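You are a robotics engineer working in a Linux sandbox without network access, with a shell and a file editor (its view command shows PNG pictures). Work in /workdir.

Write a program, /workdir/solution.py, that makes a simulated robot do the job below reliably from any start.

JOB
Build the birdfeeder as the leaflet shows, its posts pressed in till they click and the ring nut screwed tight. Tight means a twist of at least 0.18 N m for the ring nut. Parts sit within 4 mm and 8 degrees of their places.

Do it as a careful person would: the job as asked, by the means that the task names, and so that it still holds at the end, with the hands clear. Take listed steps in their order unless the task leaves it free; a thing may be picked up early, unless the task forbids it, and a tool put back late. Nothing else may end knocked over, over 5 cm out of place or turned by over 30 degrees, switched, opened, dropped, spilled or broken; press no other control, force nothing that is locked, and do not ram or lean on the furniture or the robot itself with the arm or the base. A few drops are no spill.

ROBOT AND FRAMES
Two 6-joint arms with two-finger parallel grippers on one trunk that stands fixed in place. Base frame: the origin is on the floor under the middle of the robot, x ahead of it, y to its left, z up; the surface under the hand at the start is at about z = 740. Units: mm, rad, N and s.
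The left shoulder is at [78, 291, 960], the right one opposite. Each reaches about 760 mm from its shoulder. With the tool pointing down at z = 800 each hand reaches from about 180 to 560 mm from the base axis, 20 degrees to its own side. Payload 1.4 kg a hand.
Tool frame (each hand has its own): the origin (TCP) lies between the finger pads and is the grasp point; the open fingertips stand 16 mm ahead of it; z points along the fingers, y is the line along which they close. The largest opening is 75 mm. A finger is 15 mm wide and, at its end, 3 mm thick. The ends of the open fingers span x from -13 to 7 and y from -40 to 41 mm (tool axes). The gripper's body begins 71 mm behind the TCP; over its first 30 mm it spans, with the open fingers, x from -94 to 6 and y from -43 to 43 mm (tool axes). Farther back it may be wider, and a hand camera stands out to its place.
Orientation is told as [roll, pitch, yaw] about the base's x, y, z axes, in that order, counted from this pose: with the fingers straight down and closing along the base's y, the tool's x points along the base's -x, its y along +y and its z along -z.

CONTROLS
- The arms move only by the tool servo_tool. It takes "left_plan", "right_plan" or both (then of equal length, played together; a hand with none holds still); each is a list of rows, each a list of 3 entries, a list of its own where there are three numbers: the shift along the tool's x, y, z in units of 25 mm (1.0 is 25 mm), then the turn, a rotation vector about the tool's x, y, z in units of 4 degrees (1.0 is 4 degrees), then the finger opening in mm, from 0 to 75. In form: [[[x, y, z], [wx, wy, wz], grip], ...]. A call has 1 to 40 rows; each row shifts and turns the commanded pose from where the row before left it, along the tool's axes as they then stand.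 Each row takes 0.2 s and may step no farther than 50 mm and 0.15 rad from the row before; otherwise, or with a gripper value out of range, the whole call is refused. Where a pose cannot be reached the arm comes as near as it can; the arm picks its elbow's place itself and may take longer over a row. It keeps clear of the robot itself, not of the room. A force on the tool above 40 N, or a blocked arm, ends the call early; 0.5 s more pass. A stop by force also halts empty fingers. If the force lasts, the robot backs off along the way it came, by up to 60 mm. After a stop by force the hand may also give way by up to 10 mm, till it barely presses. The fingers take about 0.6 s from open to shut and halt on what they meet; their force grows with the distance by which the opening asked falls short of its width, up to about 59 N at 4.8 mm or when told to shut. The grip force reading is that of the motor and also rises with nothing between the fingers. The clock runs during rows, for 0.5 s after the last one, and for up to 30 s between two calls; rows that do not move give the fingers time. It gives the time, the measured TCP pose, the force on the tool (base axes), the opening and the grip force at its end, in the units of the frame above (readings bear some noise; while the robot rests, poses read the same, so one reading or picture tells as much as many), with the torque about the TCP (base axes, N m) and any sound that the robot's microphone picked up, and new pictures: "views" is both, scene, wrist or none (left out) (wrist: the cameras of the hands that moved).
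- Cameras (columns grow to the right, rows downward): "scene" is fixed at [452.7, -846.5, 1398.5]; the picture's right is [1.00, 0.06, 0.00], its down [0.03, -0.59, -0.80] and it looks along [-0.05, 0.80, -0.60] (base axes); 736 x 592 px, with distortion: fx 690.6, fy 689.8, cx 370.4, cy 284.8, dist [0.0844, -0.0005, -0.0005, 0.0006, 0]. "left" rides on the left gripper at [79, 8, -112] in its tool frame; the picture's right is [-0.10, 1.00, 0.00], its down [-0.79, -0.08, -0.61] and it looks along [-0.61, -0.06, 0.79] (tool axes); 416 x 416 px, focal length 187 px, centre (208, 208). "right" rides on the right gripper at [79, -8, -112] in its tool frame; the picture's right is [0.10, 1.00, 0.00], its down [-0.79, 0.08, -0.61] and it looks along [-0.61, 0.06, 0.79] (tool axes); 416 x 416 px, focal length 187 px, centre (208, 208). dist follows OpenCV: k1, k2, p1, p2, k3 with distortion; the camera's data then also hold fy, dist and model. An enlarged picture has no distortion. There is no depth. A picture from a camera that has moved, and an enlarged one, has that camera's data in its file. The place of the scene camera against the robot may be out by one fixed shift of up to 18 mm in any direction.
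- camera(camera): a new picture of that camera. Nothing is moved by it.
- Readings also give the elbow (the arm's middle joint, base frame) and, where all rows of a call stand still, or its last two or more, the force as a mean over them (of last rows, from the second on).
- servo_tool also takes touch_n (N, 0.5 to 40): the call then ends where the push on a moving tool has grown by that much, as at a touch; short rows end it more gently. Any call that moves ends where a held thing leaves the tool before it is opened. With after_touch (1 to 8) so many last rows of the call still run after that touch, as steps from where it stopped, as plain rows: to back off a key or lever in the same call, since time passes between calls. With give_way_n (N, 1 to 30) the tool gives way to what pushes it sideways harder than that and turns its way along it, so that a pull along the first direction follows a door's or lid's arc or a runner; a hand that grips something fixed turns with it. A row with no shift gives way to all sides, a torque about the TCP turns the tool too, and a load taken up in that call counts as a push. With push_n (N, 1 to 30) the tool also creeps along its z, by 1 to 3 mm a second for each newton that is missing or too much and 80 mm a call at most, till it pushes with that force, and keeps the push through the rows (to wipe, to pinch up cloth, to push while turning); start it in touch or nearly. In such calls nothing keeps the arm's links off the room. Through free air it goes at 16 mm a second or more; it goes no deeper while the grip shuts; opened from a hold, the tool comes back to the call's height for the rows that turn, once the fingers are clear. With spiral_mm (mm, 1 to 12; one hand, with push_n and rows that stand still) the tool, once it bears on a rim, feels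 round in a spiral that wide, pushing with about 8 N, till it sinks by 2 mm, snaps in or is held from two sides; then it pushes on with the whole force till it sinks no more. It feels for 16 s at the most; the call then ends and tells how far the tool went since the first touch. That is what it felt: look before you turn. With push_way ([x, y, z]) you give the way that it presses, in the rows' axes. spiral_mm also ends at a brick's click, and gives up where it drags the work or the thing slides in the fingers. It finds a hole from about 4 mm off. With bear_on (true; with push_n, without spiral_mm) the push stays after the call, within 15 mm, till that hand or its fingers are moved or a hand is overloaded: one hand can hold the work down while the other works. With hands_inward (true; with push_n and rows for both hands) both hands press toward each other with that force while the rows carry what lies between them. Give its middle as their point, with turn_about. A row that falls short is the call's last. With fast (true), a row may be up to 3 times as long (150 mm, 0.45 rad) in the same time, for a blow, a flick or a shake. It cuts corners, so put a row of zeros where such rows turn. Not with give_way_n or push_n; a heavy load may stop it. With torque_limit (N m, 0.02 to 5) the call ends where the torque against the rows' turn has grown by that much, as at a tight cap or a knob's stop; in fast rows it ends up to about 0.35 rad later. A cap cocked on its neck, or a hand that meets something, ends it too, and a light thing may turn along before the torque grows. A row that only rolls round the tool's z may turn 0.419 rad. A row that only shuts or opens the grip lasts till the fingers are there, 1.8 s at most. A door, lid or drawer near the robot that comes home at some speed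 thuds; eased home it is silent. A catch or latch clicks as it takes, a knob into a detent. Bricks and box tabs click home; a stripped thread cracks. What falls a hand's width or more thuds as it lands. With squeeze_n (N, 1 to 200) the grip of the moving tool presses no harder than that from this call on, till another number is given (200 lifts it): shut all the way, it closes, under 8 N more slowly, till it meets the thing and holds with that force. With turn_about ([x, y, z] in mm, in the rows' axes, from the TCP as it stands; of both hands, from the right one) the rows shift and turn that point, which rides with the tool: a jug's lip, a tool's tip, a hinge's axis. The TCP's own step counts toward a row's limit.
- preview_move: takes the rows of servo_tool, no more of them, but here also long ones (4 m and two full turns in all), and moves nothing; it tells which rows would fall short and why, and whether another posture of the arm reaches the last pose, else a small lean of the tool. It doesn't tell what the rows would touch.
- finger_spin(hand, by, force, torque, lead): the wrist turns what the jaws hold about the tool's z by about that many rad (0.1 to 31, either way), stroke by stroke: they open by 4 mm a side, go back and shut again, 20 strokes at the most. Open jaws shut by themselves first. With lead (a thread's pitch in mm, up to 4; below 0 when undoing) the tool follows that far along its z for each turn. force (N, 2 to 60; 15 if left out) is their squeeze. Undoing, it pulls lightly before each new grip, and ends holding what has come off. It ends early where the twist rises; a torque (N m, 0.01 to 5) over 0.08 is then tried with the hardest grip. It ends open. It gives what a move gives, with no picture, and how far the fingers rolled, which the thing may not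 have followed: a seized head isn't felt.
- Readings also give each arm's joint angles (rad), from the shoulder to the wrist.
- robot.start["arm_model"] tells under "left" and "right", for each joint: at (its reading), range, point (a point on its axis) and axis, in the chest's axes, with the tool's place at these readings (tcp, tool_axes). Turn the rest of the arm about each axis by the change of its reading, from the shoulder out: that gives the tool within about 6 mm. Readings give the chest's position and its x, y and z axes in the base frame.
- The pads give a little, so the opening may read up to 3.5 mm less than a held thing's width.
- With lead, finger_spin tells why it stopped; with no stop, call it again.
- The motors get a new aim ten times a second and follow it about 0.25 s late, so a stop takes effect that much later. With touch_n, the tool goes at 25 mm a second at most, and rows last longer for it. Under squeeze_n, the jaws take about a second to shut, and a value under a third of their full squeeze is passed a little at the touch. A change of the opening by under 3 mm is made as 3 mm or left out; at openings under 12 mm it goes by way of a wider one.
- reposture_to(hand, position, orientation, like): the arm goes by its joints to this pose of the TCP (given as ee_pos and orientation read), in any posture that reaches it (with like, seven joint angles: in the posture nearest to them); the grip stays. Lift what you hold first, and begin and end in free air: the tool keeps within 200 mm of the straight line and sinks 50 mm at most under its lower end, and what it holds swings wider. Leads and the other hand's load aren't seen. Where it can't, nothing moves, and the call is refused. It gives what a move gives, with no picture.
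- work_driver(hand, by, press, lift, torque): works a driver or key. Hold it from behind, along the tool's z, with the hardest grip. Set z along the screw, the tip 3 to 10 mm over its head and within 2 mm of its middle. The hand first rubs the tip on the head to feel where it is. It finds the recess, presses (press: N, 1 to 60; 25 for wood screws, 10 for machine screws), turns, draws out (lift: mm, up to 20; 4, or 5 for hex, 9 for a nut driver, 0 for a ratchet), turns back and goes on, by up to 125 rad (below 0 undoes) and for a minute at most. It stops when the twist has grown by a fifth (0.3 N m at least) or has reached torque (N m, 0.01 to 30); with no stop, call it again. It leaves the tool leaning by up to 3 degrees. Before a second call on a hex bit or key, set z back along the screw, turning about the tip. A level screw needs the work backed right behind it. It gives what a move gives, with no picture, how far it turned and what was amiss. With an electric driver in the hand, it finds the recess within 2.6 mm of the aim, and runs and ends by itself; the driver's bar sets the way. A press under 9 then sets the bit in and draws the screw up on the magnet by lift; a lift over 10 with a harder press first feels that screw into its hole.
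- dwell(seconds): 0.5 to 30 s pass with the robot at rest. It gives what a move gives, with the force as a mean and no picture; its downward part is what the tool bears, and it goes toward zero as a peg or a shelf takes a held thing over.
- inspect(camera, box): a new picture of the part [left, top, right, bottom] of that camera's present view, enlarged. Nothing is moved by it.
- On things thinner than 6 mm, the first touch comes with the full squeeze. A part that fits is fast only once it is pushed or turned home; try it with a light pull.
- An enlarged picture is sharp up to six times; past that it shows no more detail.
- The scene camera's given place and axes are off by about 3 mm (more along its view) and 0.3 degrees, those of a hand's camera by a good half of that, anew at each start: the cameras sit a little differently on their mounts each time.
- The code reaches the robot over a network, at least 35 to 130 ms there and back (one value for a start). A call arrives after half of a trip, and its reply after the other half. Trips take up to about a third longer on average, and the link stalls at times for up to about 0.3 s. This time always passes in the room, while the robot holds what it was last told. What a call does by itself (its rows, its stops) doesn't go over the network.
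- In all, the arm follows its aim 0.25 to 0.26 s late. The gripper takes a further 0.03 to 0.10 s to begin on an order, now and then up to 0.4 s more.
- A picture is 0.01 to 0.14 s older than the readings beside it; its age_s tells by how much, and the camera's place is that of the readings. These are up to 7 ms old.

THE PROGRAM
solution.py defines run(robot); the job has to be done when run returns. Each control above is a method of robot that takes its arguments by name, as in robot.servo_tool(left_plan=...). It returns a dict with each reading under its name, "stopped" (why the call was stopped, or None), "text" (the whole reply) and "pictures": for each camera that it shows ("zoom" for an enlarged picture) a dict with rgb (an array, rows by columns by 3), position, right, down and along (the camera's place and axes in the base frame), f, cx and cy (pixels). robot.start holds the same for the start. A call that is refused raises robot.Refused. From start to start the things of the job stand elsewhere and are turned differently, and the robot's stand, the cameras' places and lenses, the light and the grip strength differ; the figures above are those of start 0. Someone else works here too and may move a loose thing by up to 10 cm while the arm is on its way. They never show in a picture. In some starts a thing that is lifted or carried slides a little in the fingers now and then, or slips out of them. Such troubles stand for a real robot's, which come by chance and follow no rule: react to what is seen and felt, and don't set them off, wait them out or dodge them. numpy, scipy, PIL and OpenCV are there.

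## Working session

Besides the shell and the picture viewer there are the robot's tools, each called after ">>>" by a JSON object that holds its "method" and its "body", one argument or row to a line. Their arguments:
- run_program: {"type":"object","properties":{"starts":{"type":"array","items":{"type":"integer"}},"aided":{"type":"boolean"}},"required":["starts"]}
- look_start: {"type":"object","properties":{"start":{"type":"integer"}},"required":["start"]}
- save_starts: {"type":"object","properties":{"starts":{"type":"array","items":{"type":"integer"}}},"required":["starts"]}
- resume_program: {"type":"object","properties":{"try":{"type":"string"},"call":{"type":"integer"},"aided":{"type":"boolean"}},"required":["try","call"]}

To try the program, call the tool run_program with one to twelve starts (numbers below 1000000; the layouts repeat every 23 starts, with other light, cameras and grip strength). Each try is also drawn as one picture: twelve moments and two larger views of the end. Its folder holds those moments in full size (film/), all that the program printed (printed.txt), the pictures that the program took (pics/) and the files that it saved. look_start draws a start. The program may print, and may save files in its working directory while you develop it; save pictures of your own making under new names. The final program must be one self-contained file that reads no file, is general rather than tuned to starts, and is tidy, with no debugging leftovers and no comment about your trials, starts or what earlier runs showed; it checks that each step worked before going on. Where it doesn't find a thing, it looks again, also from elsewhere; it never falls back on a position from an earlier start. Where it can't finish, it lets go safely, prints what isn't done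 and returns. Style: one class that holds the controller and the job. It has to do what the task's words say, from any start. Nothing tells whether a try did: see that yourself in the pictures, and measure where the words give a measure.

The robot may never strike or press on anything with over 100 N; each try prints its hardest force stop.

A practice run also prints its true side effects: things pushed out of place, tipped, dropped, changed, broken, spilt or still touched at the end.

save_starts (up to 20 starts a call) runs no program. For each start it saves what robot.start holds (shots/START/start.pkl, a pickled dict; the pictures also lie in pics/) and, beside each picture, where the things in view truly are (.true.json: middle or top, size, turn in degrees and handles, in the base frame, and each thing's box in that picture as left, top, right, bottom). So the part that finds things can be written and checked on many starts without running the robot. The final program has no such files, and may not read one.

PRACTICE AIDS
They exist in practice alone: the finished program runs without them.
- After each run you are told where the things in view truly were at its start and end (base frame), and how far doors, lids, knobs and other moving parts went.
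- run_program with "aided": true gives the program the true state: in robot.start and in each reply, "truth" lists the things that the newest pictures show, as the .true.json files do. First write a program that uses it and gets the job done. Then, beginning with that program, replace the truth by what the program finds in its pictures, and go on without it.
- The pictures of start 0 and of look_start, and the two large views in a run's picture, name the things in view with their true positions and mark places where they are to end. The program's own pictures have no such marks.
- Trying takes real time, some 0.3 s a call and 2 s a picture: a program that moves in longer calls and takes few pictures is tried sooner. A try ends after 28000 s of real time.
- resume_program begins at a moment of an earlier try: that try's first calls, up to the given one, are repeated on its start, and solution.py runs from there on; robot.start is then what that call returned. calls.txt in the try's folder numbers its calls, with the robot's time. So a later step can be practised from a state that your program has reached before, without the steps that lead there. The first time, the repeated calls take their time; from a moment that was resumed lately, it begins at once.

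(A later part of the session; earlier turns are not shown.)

```bash
cd /workdir && cat src/f_job.py
```

```text
    # ------------------------------------------------------------ measuring parts

    def measure(self, arm, thing):
        """Finds anew, from close by, where a thing is that is to be taken. If it is gone from there, looks for it."""
        body, middle = thing.holder or thing, SHAPES[thing.kind].middle
        shape, parts = self.whole(body)
        view = self.look_at(arm, body.kind, [body.pose], 10)
        view = shadowless(view) if thing.kind == 'nut' else view
        aloft = self.on_feeder(thing) or raised(body.kind, body.pose)
        tilt = 5 if aloft else {'nut': 14, 'rack': 1}.get(body.kind, 2)
        found = locate([view], shape, body.pose if aloft else rested(body.kind, body.pose),
                       (8, 8, 3, tilt, tilt, max(tilt, 6)), self.screens(*parts),
                       carry(inv(body.pose) @ thing.pose, middle), 12)
        if thing.kind == 'nut' and not aloft:
            found = fit([view], shape, rested('nut', found.pose), (3, 3, 0.3, 0.3, 0.3, 3), self.screens(thing), 6)
        if found.quality > 0.55 and found.count > 25:
            self.move(body, found.pose)
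            if body is not thing:
                body, found = thing, locate([view], SHAPES[thing.kind], thing.pose, (0.5, 0.5, 0.5, 2, 2, 1),
                                            self.screens(thing), np.zeros(3), 1)
        if found.quality < 0.5 and found.seen > 40:
            if thing.grip is None and (self.failures > 2 or not self.on_feeder(thing)):
                self.refind(body, arm)
            raise RuntimeError('the %s was not where it had been' % body.kind)

    def fit_feeder(self, view, spread, anchor, slide):
        """Fits the base, with the posts that are fast in it, to a view; slide is how many mm to search.
        For a load that goes on above the roof, it is the end of the rod that counts."""
        shape, parts = self.firm()
        loads = [(SHAPES[arm.load.kind], self.load_pose(arm)) for arm in self.arms if arm.load]
        found = locate([view], shape, self.base.pose, spread, self.screens(*parts) + loads, anchor, slide)
        if loads and shape.low[2] > RIM and slide < 10:
            end = fit([view], ROD_END, found.pose, (0.4, 0.4, 0.1, 0.1, 0.1, 0.1),
                      self.screens(self.base) + loads, 0, anchor)
            found.pose = end.pose if end.quality > 0.55 and end.count > 12 else found.pose
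        return found

    def base_seen(self, arm, point):
        """Where this arm's camera has the base, with most care for a point in the base's frame."""
        points = np.array([(125 * i, 125 * j, 10) for i, j in CORNERS] + [point + (0, 0, 20)])
        found = self.fit_feeder(self.look(arm, carry(self.base.pose, points)), (10, 10, 4, 1.3, 1.3, 3), point, 18)
        if found.quality < 0.6 or found.count < 50:
            raise RuntimeError('the base was not where it had been')
        return found.pose

    def load_pose(self, arm):
        return self.tool(arm) @ inv(arm.load.grip)

    def close_up(self, arm, plan):
        """A picture of the load and of the guide below it."""
        points = np.vstack([carry(self.load_pose(plan.arm), np.vstack(hulls(SHAPES[plan.thing.kind]))),
                            carry(self.base.pose, plan.mouth - (0, 0, 20))])
        if plan.thing.kind == 'roof':
            points = np.vstack([points, carry(self.base.pose, [(90 * i, 90 * j, 0) for i, j in CORNERS])])
        return self.look(arm, padded(points, 12))

    def fit_load(self, plan, view, start, spread, usual, reaches=NEAR):
        """Fits the load's pose in the tool's frame to a view. Where the quality falls short of the usual one,
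        the load may have slid or swung between the fingers."""
        back, shape = inv(self.tool(plan.arm)), SHAPES[plan.thing.kind]
        view = Record(**{**vars(view), 'camera': back @ view.camera, 'balls': placed_balls(back, view.balls)})
        screens, anchor = [(other, back @ where) for other, where in self.standing()], plan.grip[:3, 3]

        def proof(found):
            return worth(found) * found.quality / (1 + norm(found.pivot - carry(start, anchor)) / 50)

        best = first = fit([view], shape, start, spread, screens, 0, anchor, reaches)
        for k in range(90):
            slide, swing, enough = ((2.3 * k ** 0.5, 0.1, usual - 0.07) if k < 50
                                    else (k % 7, 0.7, min(usual - 0.07, 0.62)))
            if first.seen < 25 or best.quality > enough:
                break
            slid = (shift(slide * cos(2.4 * k), 0, slide * sin(2.4 * k)) @ about(1, swing * sin(1.7 * k)) @ start
                    @ about(2, radians(3 * spread[3]) * sin(2.9 * k)))
            best = max(best, fit([view], shape, slid, spread, screens, 6, anchor, FAR), key=proof)
        best = best if proof(best) > 1.15 * proof(first) else first
        return best if best.quality > 0.5 and best.count > 15 else fit([], shape, start, spread, anchor=anchor)

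    def squared(self, plan, load):
        """A pose of the load in the tool's frame, without what the flat pads don't allow. A round part may roll."""
        anchor = shift(*plan.grip[:3, 3])
        planned = inv(plan.grip) @ anchor
        step = gap(planned, load @ anchor)
        roll = about(2, step[3:] @ load[:3, 2] * (KINDS[plan.thing.kind].play > 1))
        return nudged(planned, step * (1, 0, 1, 0, 1, 0), planned[:3, 3]) @ inv(anchor) @ roll

    def note_grip(self, plan, grip):
        """Notes how the load is held. A round part needn't be turned back for having rolled."""
        if len(KINDS[plan.thing.kind].turns) == len(ROUND):
            plan.place = plan.place @ about(2, yaw_of(plan.thing.grip @ inv(grip)))
        plan.thing.grip = grip

    def side_view(self, plan):
        """The other hand's picture of the load, placed by the feeder in it, and the fit that places it."""
        view = self.close_up(self.other(plan.arm), plan)
        view.camera = self.base.pose @ plan.eye
        found = self.fit_feeder(view, (1.5, 1.5, 1, 0.15, 0.15, 0.5), plan.mouth, 4)
        if found.quality < 0.5:
            found = self.fit_feeder(view, (5, 5, 3, 1, 1, 2), plan.mouth, 12)
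        if found.quality < 0.45:
            raise RuntimeError('the feeder is not where it had been')
        plan.eye = inv(found.pose) @ view.camera
        view.camera = self.base.pose @ plan.eye
        return view, found

    def measure_load(self, plan):
        """Finds how the load stands to its place. Each hand's camera tells what lies across its line of sight."""
        arm, thing, play = plan.arm, plan.thing, KINDS[plan.thing.kind].play
        own, tool, start = self.close_up(arm, plan), self.tool(arm), self.squared(plan, inv(thing.grip))
        base = self.fit_feeder(own, (2.5, 2.5, 2, 0.2, 0.2, 0.5), plan.mouth, 5)
        if base.quality < (0.45 if base.count >= 20 else 0.7) or base.count < 6 or thing.kind == 'roof':
            if base.seen > 80 and thing.kind != 'roof':
                raise RuntimeError('the feeder is not where it had been')
            base = fit([], SHAPES['base'], self.base.pose, (6, 6, 4, 0.5, 0.5, 0.5), anchor=plan.mouth)
        self.move(self.base, base.pose)
        spread, loose = (2.5, 0.3, 2.5, play, 2, play), (5, 5, 5, 1 + play, 3, 1 + play)
        held = self.fit_load(plan, own, start, spread, plan.usual[0], CLOSE if plan.gauged else NEAR)
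        if plan.eye is None:
            if not plan.gauged or norm(gap(start, held.pose)[:3]) > 4:
                self.note_grip(plan, inv(held.pose))
            plan.usual[0] = max(held.quality, 0.7)
            return
        side, placing = self.side_view(plan)
        seen = self.fit_load(plan, side, start if plan.gauged else self.squared(plan, held.pose), loose, plan.usual[1])
        if not seen.count and (not held.count or not base.count):
            raise RuntimeError('the %s cannot be seen in the hand' % thing.kind)
        foot = (tool @ held.pose)[:3, 3]
        bias = np.diag(np.r_[[0.3] * 3, radians([play] * 3)] ** 2)
        of_base, of_eye = doubt_at(base, foot), doubt_at(placing, foot) + depth_doubt(side, foot, 3) + bias

        def joint(near, far):
            of_load, miss = (doubt_at(near, foot, tool) + depth_doubt(own, foot, 1.5),
                             gap(tool @ near.pose, tool @ far.pose))
            pull = np.linalg.solve(of_base + of_load + of_eye + doubt_at(far, foot, tool), miss) * bool(far.count)
            return Record(base=nudged(base.pose, -of_base @ pull, foot),
                          load=nudged(tool @ near.pose, of_load @ pull, foot),
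                          value=(1.3 * worth(near) / (worth(held) + 1) + worth(far) / (worth(seen) + 1)
                                 - pull @ miss / 30),
                          discord=pull @ miss, qualities=[max(near.quality, 0.7), max(far.quality, 0.7)])

        options = [joint(held, seen)]
        if options[0].discord > 8:
            ray = unit(held.pose[:3, 3] - arm.mount[:3, 3])
            options += [joint(self.fit_load(plan, own, self.squared(plan, pose), spread, 0, CLOSE), seen)
                        for pose in (start, seen.pose, inv(tool) @ options[0].load)]
            options += [joint(held, self.fit_load(plan, side, shift(*ray * depth) @ held.pose, loose, 0, CLOSE))
                        for depth in range(-6, 7, 2)]
        best = max(options, key=lambda option: option.value)
        self.move(self.base, best.base)
        self.note_grip(plan, inv(best.load) @ tool)
        plan.gauged, plan.usual = True, best.qualities
        if norm((thing.grip - plan.grip)[:3, 3]) > 20:
            raise RuntimeError('the %s cannot be seen in the hand' % thing.kind)

    def lookouts(self, plan, height):
        """Poses of the other hand from which it sees the load from the side at this height, the best first."""
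        arm, eye, kind = plan.arm, self.other(plan.arm), KINDS[plan.thing.kind]
        shape, where = SHAPES[plan.thing.kind], self.base.pose @ shift(z=height) @ plan.place
        tools = np.array([self.goal(plan, height) for height in (height, plan.release, kind.clear + 25)])
        if merit(arm.model, tools[:1], plan.width, self.obstacles())[0] == -np.inf:
            return []
        balls = arm_balls(arm.model, joints_for(arm.model, tools), hand_balls(arm.side, plan.width))
        own = unit(where[:3, 3] - (tools[0] @ arm.mount)[:3, 3])
        gazes = self.gazes(eye, where[:3, 3], (260, 310, 370, 440), range(-10, 80, 12), (-0.6, 0, 0.6), alone=True)
        steepness = 0.3 if plan.mouth[2] < POST_TOP else 0
        values, lens, others = np.zeros(len(gazes)), self.lens(eye), np.vstack(balls)
        for k, tool in enumerate(gazes):
            mine = arm_balls(eye.model, joints_for(eye.model, tool), hand_balls(eye.side, 75))
            room = (cdist(mine[:, :3], others[:, :3]) - mine[:, 3:] - others[:, 3]).min()
            view = Record(**{**vars(lens), 'camera': tool @ eye.mount}, balls=balls[0],
                          rgb=np.zeros((PICTURE, PICTURE)))
            ray = where[:3, 3] - view.camera[:3, 3]
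            angle = norm(np.cross(unit(ray), own))
            if room > 25 and unit(ray)[2] < -steepness and angle > 0.4:
                seen = len(samples(view, shape, where, self.standing())[0])
                values[k] = min(room / 25 - 1, 1) * (seen > 20) * seen * angle * np.sqrt(np.hypot(*ray[:2])) / norm(ray)
        return gazes[np.argsort(-values)[:np.count_nonzero(values)]]

    def watch(self, plan, gazes):
        """Brings the other hand to the first of the poses from which it can make out the base."""
        eye = self.other(plan.arm)
        for tool in self.random.permutation(gazes[:20])[:3] if self.failures else gazes[:12:4]:
            try:
                self.travel(eye, tool)
                plan.eye = inv(self.base_seen(eye, plan.mouth)) @ self.lens(eye).camera
                return
            except RuntimeError:
                continue
        if len(gazes) and self.failures < 3:
            raise RuntimeError('the %s cannot be watched' % plan.thing.kind)
        self.park(eye)

    # ------------------------------------------------------------ taking and placing

    def plan(self, things, places, kind=None, bonus=0, without=(), arms=None):
        """The best way to take one of the things and to bring it to one of the places in the base's frame."""
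        best = Record(value=-np.inf, thing=None)
        for thing, arm in product(things, arms or self.arms):
            obstacles, ways = self.obstacles(None, thing, *without), ways_to_take(thing.kind, thing.pose, not kind)
            taking = pick_merits(arm.model, ways, thing.kind, thing.pose,
                                 obstacles if thing.grip is None else self.obstacles(arm, thing))
            good = np.flatnonzero(taking > -np.inf)
            if len(good) and len(places):
                placing, release = place_merits(arm.model, ways.grips[good], ways.widths[good],
                                                self.base.pose @ places, obstacles, kind)
                value = taking[good, None] + placing + bonus + self.whim((len(good), 1))
                i, j = np.unravel_index(value.argmax(), value.shape)
                if value[i, j] > best.value:
                    best = Record(value=value[i, j], thing=thing, arm=arm, pick=ways.picks[good[i]], place=places[j],
                                  grip=ways.grips[good[i]], width=ways.widths[good[i]], opening=ways.openings[good[i]],
                                  release=release[i, j], relay=kind is None)
        return best

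    def whim(self, size):
        """Chance values that grow with the setbacks, so that a way that failed isn't chosen again and again."""
        return 0.7 * self.failures * self.random.normal(size=size)

    def free_spots(self, thing, aloft=False):
        """Poses in the base's frame where the thing could lie as it lay, or be held upright in the air."""
        shape, rest = SHAPES[thing.kind], np.eye(4)
        if not aloft:
            rest = rested(thing.kind, thing.pose if thing.pose[2, 2] < 0.7 else rest)
        rest = shift(*-carry(rest, shape.middle) * (1, 1, aloft)) @ rest
        heights, ideal = ((150, 210), (340, 60)) if aloft else ((10,), (380, 250))
        spots = np.array(list(product(range(260, 561, 50), range(-520, 521, 65), TABLE + np.array(heights))))
        others = self.standing(thing) + [(SHAPES['base'], shift(-self.too_far()) @ self.base.pose)]
        room = np.min([distance(other, carry(inv(where), spots)) for other, where in others], 0)
        spots = spots[room > norm(carry(rest, np.vstack(hulls(shape)))[:, :2], axis=1).max() + 32]
        spots = spots[np.argsort(norm(np.abs(spots[:, :2]) - ideal, axis=1))[:16]] * (1, 1, aloft)
        return (inv(self.base.pose) @ shift(*spots.T)[:, None] @ yaws(360, 30) @ rest).reshape(-1, 4, 4)

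    def stopovers(self, thing, places, carrier):
        """Poses to which an arm may bring the thing so that it can be taken on to one of the places, and how well.
        A perch or a post that has fallen over is passed to the other hand in the air."""
        aloft, obstacles = fallen(thing), self.obstacles(None, thing)
        spots = self.free_spots(thing, aloft)
        ways, onward = ways_to_take(thing.kind, self.base.pose @ spots[0]), np.full(len(spots), -np.inf)
        for arm in [self.other(carrier)] if aloft else self.arms:
            placing = place_merits(arm.model, ways.grips, ways.widths, self.base.pose @ places, obstacles,
                                   thing.kind)[0].max(1) - ways.costs
            good = np.argsort(-placing)[:min(np.isfinite(placing).sum(), 40)]
            taking = place_merits(arm.model, ways.picks[good], ways.widths[good] + 5, self.base.pose @ spots,
                                  obstacles)[0]
            onward = np.maximum(onward, (taking + placing[good, None]).max(0, initial=-np.inf))
        good = np.argsort(-onward)[:np.isfinite(onward).sum()]
        return spots[good], onward[good]

    def cramped(self, plan, tool):
        """Whether the arm would run into something with its tool at this pose."""
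        arm = plan.arm
        balls = arm_balls(arm.model, joints_for(arm.model, tool)[None], hand_balls(arm.side, plan.width))
        return clearance(balls, self.obstacles(None, plan.thing))[0] < -4

    def approach(self, plan):
        """Brings the open fingers round the thing. Returns the pose that they were meant to reach."""
        arm, thing = plan.arm, plan.thing
        arm.opening = plan.opening
        planned = thing.pose @ plan.pick
        above = headroom(thing.kind, thing.pose, planned)
        self.travel(arm, shift(z=max(above + 15, HOVER)) @ planned)
        for attempt in range(5):
            self.measure(arm, thing)
            tool = thing.pose @ plan.pick
            if self.cramped(plan, tool) or thing.grip is None and norm(gap(planned, tool)[3:]) > 0.2:
                raise RuntimeError('the %s lies otherwise than it had seemed' % thing.kind)
            if attempt and norm((tool - self.tool(arm))[:2, 3]) < 1.5 + 0.5 * attempt:
                break
            if not attempt:
                self.reach(arm, shift(z=above + 9) @ tool, 12)
            self.step(arm, shift(z=above) @ tool, 12 if attempt else 0, 0.9)
        if above > 16:
            self.step(arm, shift(z=8) @ tool)
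        tips = carry(tool, [(7, 0, 16), (-6, 0, 16)])[:, 2].min()
        if tips < TABLE + 3:
            self.step(arm, shift(z=TABLE - 1 - tips) @ tool)
        for _ in range(3):
            if (self.tool(arm) - tool)[2, 3] > 1.2:
                self.step(arm, tool)
        return tool

    def grasp(self, plan):
        arm, thing = plan.arm, plan.thing
        tool = self.approach(plan)
        self.set_fingers(arm, 0, 12 if thing.kind == 'cup' else 200)
        self.play(arm, [arm.aim] * 2)
        if not self.holding(plan):
            thing.lost = thing.holder is None and thing.grip is None and not self.on_feeder(thing)
            raise RuntimeError('the %s was not gripped well' % thing.kind)
        thing.grip = plan.grip @ shift(*(inv(tool) @ self.tool(arm))[:3, 3] * (1, 0, 1))
        self.task, plan.source, thing.holder = plan, thing.holder, None
        arm.load, self.other(arm).load = thing, None
        thing.takes += 1

    def take(self, plan):
        arm = plan.arm
        self.park(self.other(arm))
        self.grasp(plan)
        above = shift(z=HOVER + KINDS[plan.thing.kind].clear * self.on_feeder(plan.thing)) @ self.tool(arm)
        if self.glide(arm, shift(z=18) @ arm.aim, 6) or self.reach(arm, above) or not self.holding(plan):
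            raise RuntimeError('the %s did not come up with the hand' % plan.thing.kind)

    def hand_over(self, plan):
        """Holds the load out, and takes it with the other hand."""
        giver, taker, thing = plan.arm, self.other(plan.arm), plan.thing
        self.park(taker)
        self.travel(giver, self.goal(plan, 0))
        thing.pose = self.load_pose(giver)
        onward = self.plan([thing], np.vstack(self.places(thing.kind)), thing.kind, arms=[taker])
        if not onward.thing:
            raise RuntimeError('the other hand cannot take the %s' % thing.kind)
        self.grasp(onward)
        self.set_fingers(giver, plan.width + 12)
        self.reach(giver, self.tool(giver) @ shift(z=-60), 10)

    def holding(self, plan):
        return max(plan.width - 4.5, 1) < self.width(plan.arm) < plan.width + 3

    def goal(self, plan, height):
        """The tool's pose with the load so high above its place."""
        return self.base.pose @ shift(z=height) @ plan.place @ plan.thing.grip

    def offset(self, plan):
        """Where the load's foot is, from its place, in the base's axes."""
        return (inv(self.base.pose) @ self.load_pose(plan.arm) - plan.place)[:3, 3]

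    def line_up(self, plan):
        """Brings the load over its guide, and the other hand to where it sees both from the side."""
        arm, kind = plan.arm, KINDS[plan.thing.kind]
        plan.mouth = carry(plan.place, (0, 0, SHAPES[plan.thing.kind].low[2] + kind.mouth))
        plan.eye, plan.gauged, plan.usual, plan.clicks = None, False, [0.95, 0.95], self.clicks
        self.park(self.other(arm))
        for height in (kind.mouth + 5, kind.clear + 50, kind.clear + 110):
            gazes = self.lookouts(plan, height)
            if len(gazes):
                break
        self.travel(arm, self.goal(plan, max(height * bool(len(gazes)), kind.clear + 20)))
        if not self.holding(plan):
            raise RuntimeError('the %s has left the hand' % plan.thing.kind)
        if plan.thing.kind != 'roof':
            self.move(self.base, self.base_seen(arm, plan.mouth))
        self.watch(plan, gazes)
        self.measure_load(plan)
        if self.cramped(plan, self.goal(plan, plan.release)):
            raise RuntimeError('the %s has swung in the hand' % plan.thing.kind)
        if height > kind.clear + 20:
            plan.eye = None
        arm.free_height = self.goal(plan, kind.clear + 20)[2, 3]
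        self.step(arm, self.goal(plan, kind.mouth + 9))
        self.measure_load(plan)

    def aim_at_mouth(self, plan, aside):
        """Brings the load, by sight, to just above the mouth of its guide, or so far aside from it."""
        for attempt in range(10):
            if not self.holding(plan):
                raise RuntimeError('the %s has left the hand' % plan.thing.kind)
            self.measure_load(plan)
            if norm((self.offset(plan) - aside)[:2]) < 0.8 + 0.15 * attempt:
                return
            goal = shift(*self.base.pose[:3, :3] @ aside) @ self.goal(plan, KINDS[plan.thing.kind].mouth + 2.5)
            self.step(plan.arm, goal, 12, 0.8)
        raise RuntimeError('the %s cannot be held over its place' % plan.thing.kind)

    def caught(self, plan):
        """Whether the load's seat has taken hold of it: it has clicked, or doesn't follow a light pull."""
        arm, start, height = plan.arm, plan.arm.read, self.offset(plan)[2]
        if self.clicks > plan.clicks or height > 4:
            return self.clicks > plan.clicks
        self.glide(arm, shift(z=20) @ start, 10)
        stuck = self.offset(plan)[2] < height + 6
        if stuck:
            self.glide(arm, start, 10)
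        return stuck

    def enter(self, plan):
        """Brings the load into the mouth of its guide. If it keeps meeting the edge, tries in a spiral round it."""
        arm, kind = plan.arm, KINDS[plan.thing.kind]
        self.step(arm, self.goal(plan, kind.mouth + 2.5))
        for misses in range(13):
            self.aim_at_mouth(plan, 0.85 * max(misses - 2, 0) ** 0.5
                              * np.array([cos(2.4 * misses), sin(2.4 * misses), 0]))
            aim = arm.aim
            self.glide(arm, shift(z=kind.inside - 2.5 - self.offset(plan)[2]) @ aim, 5, touch_n=8)
            if self.offset(plan)[2] < kind.inside or self.caught(plan):
                return
            self.play(arm, [shift(z=height) @ aim for height in (12, 12, 6, 0)])
        raise RuntimeError('the %s does not go in' % plan.thing.kind)

    def lower(self, plan):
        """Slides the load down its guide, to where it is let go, and rocks it where it catches.
        The roof is always rocked, so that its boss drops into the frame."""
        arm, kind = plan.arm, plan.thing.kind
        lag = joints_for(arm.plain, arm.aim) - joints_for(arm.model, self.goal(plan, self.offset(plan)[2]))

        def aims(height, sway, turn):
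            loads = np.array([shift(sway * sin(a), sway * sin(2 * a), height) @ plan.place @ about(2, turn * sin(a))
                              for a in np.linspace(0, 2 * pi, 13)])
            return links(arm.plain, joints_for(arm.model, self.base.pose @ loads @ plan.thing.grip) + lag)[3]

        def home():
            slack = 5 if kind == 'post' or attempt > 3 else 2
            return self.clicks > plan.clicks or self.offset(plan)[2] < plan.release + slack

        for attempt in range(6):
            self.glide(arm, aims(plan.release - 2 - 1.5 * attempt, 0, 0)[0], 6, touch_n=12)
            if kind == 'roof' or not home():
                self.play(arm, aims(self.offset(plan)[2] - 3, 0 if home() else 2 + attempt / 2,
                                    radians(KINDS[kind].play + 1)))
            if not self.holding(plan):
                break
            if home():
                return
        raise RuntimeError('the %s does not slide home' % kind)

    def press(self, plan):
        """Presses the load down till there has been a further click, and keeps the soft wrist from swerving."""
        arm, start = plan.arm, plan.arm.aim
        for _ in range(9):
            step = winding(arm.model, self.joints(arm), self.load_pose(arm)[:3, 3], (0, 0, -4))
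            step += self.lack(arm, self.goal(plan, self.offset(plan)[2])) * (0, 0, 0, 0.7, 0.7, 0.7)
            if self.clicks > plan.clicks or self.creep(arm, step):
                break
        self.glide(arm, start, 5)
        return self.clicks > plan.clicks

    def let_go(self, plan):
        arm, thing, kind = plan.arm, plan.thing, KINDS[plan.thing.kind]
        away = self.goal(plan, HOVER if plan.relay else kind.clear + 20)
        self.set_fingers(arm, max(plan.width + 7, 40 if plan.relay else kind.berth))
        self.play(arm, [arm.aim] * 2)
        arm.load, thing.grip, thing.pose = None, None, self.base.pose @ plan.place
        thing.holder = None if plan.relay else self.base
        self.reach(arm, away, 12)

    def glances(self, plan, shape):
        """Pictures of a part in its seat: from where the hands are, then from elsewhere."""
        thing, corners = plan.thing, np.vstack(hulls(shape))
        yield self.look(plan.arm, padded(carry(thing.pose, corners), 14))
        if plan.eye is not None:
            view = self.look(self.other(plan.arm), padded(carry(thing.pose, corners), 14))
            yield Record(**{**vars(view), 'camera': self.base.pose @ plan.eye})
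        for arm in plan.arm, self.other(plan.arm):
            self.park(self.other(arm))
            if self.face(arm, carry(thing.pose, (0, 0, shape.high[2] + 8)), (240, 290, 340), 10):
                if thing.kind != 'roof':
                    self.move(self.base, self.base_seen(arm, plan.place[:3, 3]))
                yield self.look(arm, padded(carry(thing.pose, corners), 14))

    def confirm(self, plan):
        """Makes sure that a part that was let go sits in its place. If it sits askew, or is a post
        that hasn't clicked, it is noted as loose, to be taken again."""
        thing, sights = plan.thing, []
        shape = BARREL if thing.kind == 'nut' else SHAPES[thing.kind]
        for view in self.glances(plan, shape):
            tight, wide = (locate([view], shape, thing.pose, spread, self.standing(thing), shape.middle, slide)
                           for spread, slide in (((2, 2, 2, 1, 1, 1), 3), ((8, 8, 8, 8, 8, 8), 15)))
            found = wide if worth(wide) > 1.3 * worth(tight) else tight
            found.home = (thing.kind != 'post' and norm(found.pivot - carry(thing.pose, shape.middle)) < 6
                          and norm(gap(thing.pose, found.pose)[3:]) < radians(3.5))
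            if found.quality > 0.6 and found.count >= 15:
                if found.home and found.quality > 0.73:
                    return
                sights.append(found)
        best = max(sights, key=lambda sight: sight.quality, default=None)
        if not best and self.strayed(thing):
            raise RuntimeError('the %s did not stay in its place' % thing.kind)
        if best and not best.home and thing.takes < 5 and not KINDS[thing.kind].drop:
            thing.pose, thing.holder = best.pose, None
            if self.plan([thing], plan.place @ KINDS[thing.kind].turns, thing.kind).thing:
                raise RuntimeError('the %s does not sit well' % thing.kind)
            thing.pose, thing.holder = self.base.pose @ plan.place, self.base
        if not best or not best.home:
            self.flaws.append('a %s may not sit well in its place' % thing.kind)

    def set_down(self, plan):
        """Lays the load on the table."""
        self.travel(plan.arm, self.goal(plan, HOVER))
        self.reach(plan.arm, self.goal(plan, 14), 12)
        self.step(plan.arm, self.goal(plan, 6))
        self.step(plan.arm, self.goal(plan, 0))
        self.let_go(plan)
```

```bash
cd /workdir && cat src/h_main.py; grep -n "def hand_balls" -A32 src/a_geom.py
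```

```text
    # ------------------------------------------------------------ the whole job

    def detour(self, thing, places, least=-np.inf):
        """The best way to bring a thing to where it can be taken on to the places with more than the least merit.
        A perch that stands on its head is only tipped over."""
        relays = []
        if thing.pose[2, 2] < -0.9:
            tipped = shift(z=16) @ thing.pose @ shift(z=36) @ about(0, radians([-40, 40])) @ shift(z=-36)
            return self.plan([thing], inv(self.base.pose) @ tipped)
        for arm in self.arms:
            spots, onward = self.stopovers(thing, places, arm)
            count = min((onward > least).sum(), 150 if fallen(thing) else 40)
            relays.append(self.plan([thing], spots[:count], bonus=onward[:count], arms=[arm]))
        return max(relays, key=lambda plan: plan.value)

    def eased(self, plan):
        """The plan or, if it would stretch the arm out, a detour after which the part can be gripped better."""
        thing, elbow = plan.thing, joints_for(plan.arm.model, self.base.pose @ plan.place @ plan.grip)[2]
        if elbow < 0.68 and thing.holder is None and thing.takes < 2:
            detour = self.detour(thing, plan.place @ KINDS[thing.kind].turns, plan.value + 4)
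            return detour if detour.thing else plan
        return plan

    def choose(self, kind):
        """What to do next with a part of this kind. The far and the awkward seats are filled first, and a part
        is kept back for a seat that it can only be taken to once the other parts are out of the way.
        A part that has fallen over goes first, while there is a choice of seats."""
        loose, places = [thing for thing in self.all_of(kind) if thing.holder is not self.base], self.places(kind)
        urgent = [thing for thing in loose if fallen(thing)]
        askew = [thing for thing in loose if self.on_feeder(thing)]
        plans = [self.plan(askew or urgent or loose, turns, kind) for turns in places]
        kept = [self.plan(loose, turns, kind, without=loose).thing
                for turns, plan in zip(places, plans) if not plan.thing and not urgent + askew]
        free = [thing for thing in loose if not any(thing is other for other in kept)]
        for options in [self.plan(free, turns, kind) for turns in places if len(free) < len(loose)], plans:
            if any(plan.thing for plan in options):
                return self.eased(min((plan for plan in options if plan.thing),
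                                      key=lambda plan: plan.value - 0.05 * (self.base.pose @ plan.place)[0, 3]))
        for thing in askew or urgent or [thing for thing in loose if thing.holder is None]:
            detour = self.detour(thing, np.vstack(places))
            if detour.thing:
                return detour
        for thing in loose:
            thing.lost = thing.holder is None
        raise RuntimeError('the %s cannot be brought to its place' % kind)

    def redirect(self, plan, places, kind=None, bonus=0):
        """Sends the load to the best of the places, now that it is known how it lies in the fingers."""
        value, release = place_merits(plan.arm.model, plan.thing.grip[None], np.array([plan.width]),
                                      self.base.pose @ places, self.obstacles(), kind)
        value = value[0] + bonus + self.whim(len(places))
        if np.isfinite(value).any():
            plan.place, plan.release, plan.relay = places[value.argmax()], release[0, value.argmax()], kind is None
        return np.isfinite(value).any()

    def replan(self, plan, kind):
        """Chooses anew where the load is to go: to a seat if it is of this kind or, if that keeps failing,
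        to where it can be taken afresh. A pane cannot be laid down."""
        if plan.thing.kind == kind:
            places = np.vstack(self.places(kind))
            if (self.failures < 4 or kind == 'pane') and self.redirect(plan, places, kind) or kind == 'pane':
                return
            spots, onward = self.stopovers(plan.thing, places, plan.arm)
            if self.redirect(plan, spots, bonus=onward):
                return
        self.redirect(plan, self.free_spots(plan.thing))

    def put_in(self, plan):
        """Brings the load into its seat; a cup needs no pushing. What slips out over its seat may fall into it."""
        kind = plan.thing.kind
        try:
            self.line_up(plan)
            self.enter(plan)
            if kind != 'cup':
                self.lower(plan)
            if kind == 'post' and not any(self.press(plan) for _ in range(2)):
                plan.thing.grip = plan.grip
                raise RuntimeError('the post does not click')
        except RuntimeError:
            if norm(self.offset(plan)[:2]) > 40 or self.holding(plan) and not self.caught(plan):
                raise
        self.let_go(plan)
        if kind != 'post' or self.clicks == plan.clicks:
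            self.confirm(plan)

    def in_the_way(self, way):
        """The things that the feeder would meet if it were shifted so."""
        def room(thing, share):
            balls = placed_balls(inv(shift(*share * way) @ self.base.pose) @ thing.pose, balls_of(SHAPES[thing.kind]))
            return (distance(SHAPES['base'], balls[:, :3]) - balls[:, 3]).min()

        return [thing for thing in self.things[1:] if thing.holder is None and not thing.lost
                and min(room(thing, share) for share in (0.3, 0.65, 1)) < min(room(thing, 0) - 1, 6)]

    def rim_grip(self, way):
        """The best arm and grip on the base's rim for shifting the feeder so."""
        tools = self.base.pose @ RIM_GRIPS
        ends = (tools, self.obstacles()), (shift(*way) @ tools, self.obstacles(None, *self.whole(self.base)[1]))
        value = np.array([np.min([merit(arm.model, shift(z=height) @ end, RIM_OPENING, obstacles)
                                  for end, obstacles in ends for height in (0, 25, HOVER)], 0) for arm in self.arms])
        value += self.whim(len(tools)) - np.abs(np.cross((tools - self.base.pose)[:, :3, 3], unit(way))[:, 2]) / 20
        if not np.isfinite(value).any():
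            raise RuntimeError('the rim of the base cannot be reached')
        arm, grip = np.unravel_index(value.argmax(), value.shape)
        return self.arms[arm], RIM_GRIPS[grip]

    def draw(self, way):
        """Shifts the feeder over the table by its rim."""
        arm, grip = self.rim_grip(way)
        self.park(self.other(arm))
        arm.opening = RIM_OPENING
        self.travel(arm, self.base.pose @ shift(z=HOVER) @ grip)
        self.move(self.base, self.base_seen(arm, grip[:3, 3]))
        for height in (18, 0):
            self.step(arm, self.base.pose @ shift(z=height) @ grip)
        self.set_fingers(arm, 0, 30)
        self.play(arm, [arm.aim] * 2)
        if not 11 < self.width(arm) < 19:
            raise RuntimeError('the rim of the base was not gripped well')
        start = self.tool(arm)
        self.glide(arm, shift(*way) @ arm.aim, 4)
        self.move(self.base, shift(*(self.tool(arm) - start)[:2, 3]) @ self.base.pose)
        self.set_fingers(arm, RIM_OPENING)
        self.reach(arm, shift(z=HOVER) @ self.tool(arm), 12)
        self.find_base(arm)

    def draw_nearer(self, urgent):
        """Draws the feeder toward the robot if there is room. If it is urgent, parts in the way are laid aside."""
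        ways = [np.array([-share * self.too_far(), aside, 0])
                for share in (1, 0.8, 0.6) for aside in (0, -15, 15, -30, 30)]
        way = min(ways, key=lambda way: sum(1 if thing.kind in KINDS else 9 for thing in self.in_the_way(way)))
        for thing in self.in_the_way(way):
            plan = urgent and thing.kind in KINDS and self.plan([thing], self.free_spots(thing))
            if not plan or not plan.thing:
                return
            self.take(plan)
            self.set_down(plan)
        self.draw(way)

    def install(self, kind):
        """Takes a part of this kind and brings it to its seat, or to where it can be taken better."""
        if not self.places(kind):
            return
        if self.failures:
            self.find_base(self.free_arm(self.base.pose[:3, 3]))
        if any(arm.load for arm in self.arms):
            self.replan(self.task, kind)
        else:
            lost = [thing for thing in self.things if thing.lost]
            if not self.search(['base', 'rack', kind], lost[0].pose[:2, 3] if lost else (400, 0)):
                raise RuntimeError('a %s cannot be found' % kind)
            if self.too_far() and self.failures < 4:
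                self.draw_nearer(kind == 'perch')
            self.task = self.choose(kind)
            self.take(self.task)
        aloft = carry(self.task.place, SHAPES[self.task.thing.kind].middle)[2] > 100
        (self.put_in if not self.task.relay else self.hand_over if aloft else self.set_down)(self.task)

    def fill(self, kind):
        """Fills all the seats for this kind of part."""
        for _ in range(2 * len(seats(kind)) + 5):
            if not self.places(kind):
                return
            self.persist(self.install, kind)
        raise GivenUp()

    def fasten(self):
        """Screws the nut tight. After setbacks, first makes sure of the feeder and that the nut is still on it."""
        if self.failures:
            self.find_base(self.free_arm(self.base.pose[:3, 3]))
        if self.failures > 1 and self.all_of('nut'):
            self.strayed(self.all_of('nut')[0])
        self.fill('nut')
        self.screw(self.all_of('nut')[0])

    def withdraw(self):
        """Lays down what a hand still holds, if need be right below it, and brings both hands clear."""
        plan = self.task
        if any(arm.load for arm in self.arms):
            if self.failures < 3 and self.redirect(plan, self.free_spots(plan.thing)):
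                self.park(self.other(plan.arm))
                self.set_down(plan)
            else:
                self.reach(plan.arm, rested(plan.thing.kind, self.load_pose(plan.arm)) @ plan.thing.grip, 6, touch_n=10)
                plan.place, plan.relay = inv(self.base.pose) @ self.load_pose(plan.arm), True
                self.let_go(plan)
        for arm in self.arms:
            self.park(arm)

    def recover(self):
        """Brings the hands into free air after a step has failed, and notes a load that is gone.
        What slips out right above its slot in the rack is first looked for there."""
        for arm in self.arms:
            thing = arm.load
            if thing and not self.holding(self.task):
                if self.task.source and norm((self.load_pose(arm) - thing.pose)[:2, 3]) < 15:
                    thing.holder = self.task.source
                else:
                    thing.pose, thing.lost = rested(thing.kind, self.load_pose(arm)), True
                thing.grip = arm.load = None
            elif thing and norm((thing.grip - self.task.grip)[:3, 3]) > 12:
                thing.grip = self.task.grip
            if not arm.load and arm.opening < 1 < self.width(arm):
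                self.set_fingers(arm, opening_for(self.width(arm)))
            rise = arm.free_height - self.tool(arm)[2, 3]
            if rise > 10:
                self.reach(arm, shift(z=rise) @ self.tool(arm), 10, touch_n=20)

    def persist(self, step, *arguments):
        """Tries a step till it works, and gives up after several setbacks."""
        troubles = RuntimeError, ValueError, IndexError, cv2.error, self.robot.Refused
        for self.failures in range(7):
            try:
                return step(*arguments)
            except troubles as trouble:
                print('Setback: %s.' % trouble)
                with suppress(*troubles):
                    self.recover()
        raise GivenUp()

    def build(self):
        try:
            self.persist(self.survey)
            for kind in KINDS:
                self.fill(kind)
            self.persist(self.fasten)
        except GivenUp:
            self.flaws += ['%d of the parts "%s" not put in' % (len(self.places(kind)), kind)
                           for kind in KINDS if self.places(kind)] if self.all_of('base') else ['nothing is built']
            self.flaws.append('the ring nut is not screwed tight')
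        try:
            self.persist(self.withdraw)
        except GivenUp:
            self.flaws.append('the hands are not drawn back')
        print('Not done: %s.' % '; '.join(self.flaws) if self.flaws else 'The birdfeeder is built.')


def run(robot):
    Builder(robot).build()
184:def hand_balls(side, opening):
185-    finger = FINGER + (0, opening / 2, 0, 0)
186-    return np.vstack([finger, finger * (1, -1, 1, 1), PALM, [(86, 8 * side, -121, 21)]])
187-
188-
189-def placed_balls(frames, balls):
190-    radii = np.broadcast_to(balls[:, 3:], frames.shape[:-2] + (len(balls), 1))
191-    return np.concatenate([carry(frames, balls[:, :3]), radii], -1)
192-
193-
194-def arm_balls(model, joints, tool_balls):
195-    return np.concatenate([placed_balls(frames, balls) for frames, balls
196-                           in zip(links(model, joints), ARM + (tool_balls,))], -2)
197-
198-
```

```bash
cd /workdir && sed -n 160,198p src/a_geom.py; grep -n "def " src/c_vision.py; sed -n '/^def colours/,$p' src/c_vision.py
```

```text
def leeway(joints):
    return np.minimum(joints - LOW, HIGH - joints).min(-1)


def balls_along(start, end, radius, pitch):
    """Rows of x, y, z and radius."""
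    count = int(np.ceil(norm(np.subtract(end, start)) / pitch)) + 1
    return np.c_[np.linspace(start, end, count), np.full(count, radius)]


FINGER = np.vstack([
    balls_along((back + r, r, z), (7 - r, r, z), r, max(5, 1.5 * r))
    for z, back, r in ((14.5, -7, 1.5), (10, -11, 2), (4, -16, 2.7), (-3, -22, 3.4), (-11, -29, 4.3),
                       (-20, -37, 6), (-31, -48, 8.5), (-44, -66, 11), (-55, -94, 12))])
PALM = np.vstack([balls_along((-85, y, -74), (-5, y, -74), 14, 16) for y in (-34, -17, 0, 17, 34)]
                 + [balls_along((-44, 0, -105), (-44, 0, -165), 33, 20),
                    balls_along((-80, 0, -100), (-80, 0, -100), 20, 20),
                    balls_along((-10, 0, -122), (70, 0, -122), 11, 10)])
ARM = (balls_along((0, 0, 170), (0, 0, 264), 55, 50),
       np.vstack([balls_along((0, 0, 0), (60, 0, 60), 58, 45), balls_along((100, 0, 60), (245, 0, 60), 46, 36)]),
       np.vstack([balls_along((45, 0, -74), (75, 0, -74), 48, 30), balls_along((0, 0, 0), (30, 0, -35), 44, 30)]))


def hand_balls(side, opening):
    finger = FINGER + (0, opening / 2, 0, 0)
    return np.vstack([finger, finger * (1, -1, 1, 1), PALM, [(86, 8 * side, -121, 21)]])


def placed_balls(frames, balls):
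    radii = np.broadcast_to(balls[:, 3:], frames.shape[:-2] + (len(balls), 1))
    return np.concatenate([carry(frames, balls[:, :3]), radii], -1)


def arm_balls(model, joints, tool_balls):
    return np.concatenate([placed_balls(frames, balls) for frames, balls
                           in zip(links(model, joints), ARM + (tool_balls,))], -2)


8:def gradients(image):
13:def view_of(picture, camera, balls):
20:def shadowless(view):
27:def pixels(view, points):
32:def at_height(view, spots, height):
37:def outline(shape, eye):
51:def hidden(shape, eye, points, grow=-0.15):
69:def in_sight(view, points, obstacles):
83:def samples(view, shape, where, obstacles=()):
95:def edge_strength(view, spots, normals, taps=(0,)):
103:def nearest_edges(view, spots, normals, reach):
116:def best_slide(view, spots, normals, reach):
126:def fit(views, shape, start, spread, obstacles=(), search=0, anchor=None, reaches=NEAR, where=None):
168:def worth(found):
172:def doubt_at(found, point, frame=np.eye(4)):
179:def depth_doubt(view, point, spread):
184:def locate(views, shape, start, spread, obstacles, anchor, slide, enough=0.8):
207:def level(where):
211:def calibration(side, mount, sightings, datum=None):
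222:    def unpacked(values):
225:    def misses(values):
233:    def costs(values):
243:def tints(view):
255:def table_tint(view):
261:def colours(view, table):
278:def silhouette(view, solids, where, border):
289:def likeness(view, mask, free, solids, where, reach):
304:def guesses(view, mask, free, solids, attitudes):
333:def unexplained(view, things):
344:def posts_along_edges(view, corners):
def colours(view, table):
    """Masks of the parts' colours, judged against the table's tint, and of where the table may show."""
    tint, free = tints(view)
    a, b, green = np.moveaxis(tint - (*table, 0), 2, 0)
    a = a + 0.13 * (view.rgb[..., 0] > 245)
    width = int(60 * view.f / max(view.camera[2, 3] - TABLE, 100)) | 1
    shade = green - cv2.morphologyEx(green, cv2.MORPH_CLOSE, np.ones((width, width), np.uint8))
    verdant, wood = a < -0.15, (a > 0.18) & (a < 0.55) & (b > 0.05) & (b < 0.55)
    amber = (a > 0.2) & (a < 0.7) & (b > 0.3)
    masks = dict(base=wood | verdant | amber, frame=wood, post=wood, pane=amber, rack=wood | amber, roof=verdant,
                 perch=verdant, cup=binary_fill_holes(a > 0.48),
                 cone=(b > 0.45) & (a > -0.05) & (a < 0.33) & (b > 2.5 * a),
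                 nut=(a > -0.08) & (a < 0.45) & (b > 1.2 * a) & (b - 0.3 * shade > 0.22) & (b > 0.03),
                 washer=(shade < -0.5) & (np.abs(a) < 0.18) & (b < 0.08))
    return {kind: mask & free for kind, mask in masks.items()}, free


def silhouette(view, solids, where, border):
    """The outline of the solids filled in, with a margin round it, and its corner in the picture."""
    polygons = [pixels(view, carry(where, corners)).clip(-400, 800) for corners in solids]
    every = np.vstack(polygons)
    corner = np.floor(every.min(0)).astype(int) - border
    canvas = np.zeros((np.ceil(every.max(0)).astype(int) + border + 1 - corner)[::-1], np.uint8)
    for polygon in polygons:
        cv2.fillConvexPoly(canvas, cv2.convexHull(np.round((polygon - corner) * 8).astype(np.int32)), 1, 8, 3)
    return canvas, corner


def likeness(view, mask, free, solids, where, reach):
    """Slides the solids' silhouette over the mask. Returns the best score and the pose there."""
    inside, corner = silhouette(view, solids, where, 6)
    around = cv2.dilate(inside, np.ones((11, 11), np.uint8)) - cv2.dilate(inside, np.ones((3, 3), np.uint8))
    size = (inside.shape[1] + 2 * reach, inside.shape[0] + 2 * reach)
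    cut = np.array([[1, 0, reach - corner[0]], [0, 1, reach - corner[1]]], float)
    mask, free = (cv2.warpAffine(image, cut, size) for image in (mask, free))
    inside, around = (np.float32(image / max(image.sum(), 1)) for image in (inside, around))
    score = (cv2.matchTemplate(mask, 1.3 * inside - around, cv2.TM_CCORR)
             - 0.3 * cv2.matchTemplate(free, inside, cv2.TM_CCORR))
    _, best, _, spot = cv2.minMaxLoc(score)
    middle = carry(where, np.vstack(solids).mean(0))
    return best, shift(*(at_height(view, pixels(view, middle) + spot - reach, middle[2])[0] - middle)) @ where


def guesses(view, mask, free, solids, attitudes):
    """For each patch of the mask, the poses on the table that would explain it, the best first."""
    corners = np.vstack(solids)
    size = np.ptp(corners, axis=0).max()
    count, _, stats, centres = cv2.connectedComponentsWithStats(
        cv2.morphologyEx(mask.astype(np.uint8), cv2.MORPH_CLOSE, np.ones((3, 3), np.uint8)))
    out = []
    for (_, _, width, height, area), centre in zip(stats[1:], centres[1:]):
        scale = view.f / ((at_height(view, centre, TABLE)[0] - view.camera[:3, 3]) @ view.camera[:3, 2])
        if area < 12 or not 0.5 < max(width, height) / (size * scale) < 5:
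            continue
        shrink = min(1.0, 48 / (size * scale))
        small = Record(camera=view.camera, f=view.f * shrink, centre=(view.centre + 0.5) * shrink - 0.5)
        images = [cv2.resize(np.float32(image), None, fx=shrink, fy=shrink, interpolation=cv2.INTER_AREA)
                  for image in (mask, free)]
        options = []
        for family in attitudes:
            tries = []
            for attitude in family:
                middle = carry(attitude, corners.mean(0)) + (0, 0, TABLE)
                where = shift(*(at_height(view, centre, middle[2])[0] - middle)) @ shift(z=TABLE) @ attitude
                for reach in (int(max(width, height) * shrink / 2) + 4, 5, 2):
                    score, where = likeness(small, *images, solids, where, reach)
                tries.append(Record(score=score, pose=where))
            options.append(max(tries, key=lambda option: option.score))
        out.append(sorted(options, key=lambda option: -option.score))
    return sorted(out, key=lambda options: -options[0].score)


def unexplained(view, things):
    """The view without the edges of the things, given as (shape, pose)."""
    across = np.zeros((*view.rgb.shape[:2], 2), np.float32)
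    for shape, where in things:
        for spot, normal in zip(*samples(view, shape, where)[1:]):
            along = normal[::-1] * (14, -14)
            cv2.line(across, np.int32(spot - along), np.int32(spot + along), normal, 7)
    keep = np.abs(view.dx * across[..., :1] + view.dy * across[..., 1:]) < 0.96 * np.hypot(view.dx, view.dy)
    return Record(**{**vars(view), 'dx': view.dx * keep, 'dy': view.dy * keep})


def posts_along_edges(view, corners):
    """Poses of a post that lies or leans along one of the longest straight edges that show between the corners."""
    region = np.zeros(view.rgb.shape[:2], np.uint8)
    cv2.fillConvexPoly(region, cv2.convexHull(np.int32(pixels(view, corners).clip(-2000, 2000))), 1)
    edges = cv2.Canny(np.int16(16 * view.dx), np.int16(16 * view.dy), 35, 80) * region * tints(view)[1]
    lines = cv2.HoughLinesP(edges, 1, pi / 180, 25, minLineLength=40, maxLineGap=12)
    lines = [] if lines is None else sorted(lines.reshape(-1, 2, 2), key=lambda ends: -norm(ends[0] - ends[1]))
    for ends, heights, way, slide in product(lines[:16], ((26, 26), (26, 90), (90, 26)), SIGNS, (53, 83)):
        a, b = (at_height(view, spot, TABLE + z)[0] for spot, z in zip(ends, heights))
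        x, y, z = way * unit(b - a)
        yield shift(*(a + b) / 2) @ about(2, np.arctan2(y, x)) @ about(1, np.arccos(z)) @ shift(z=-slide)
```

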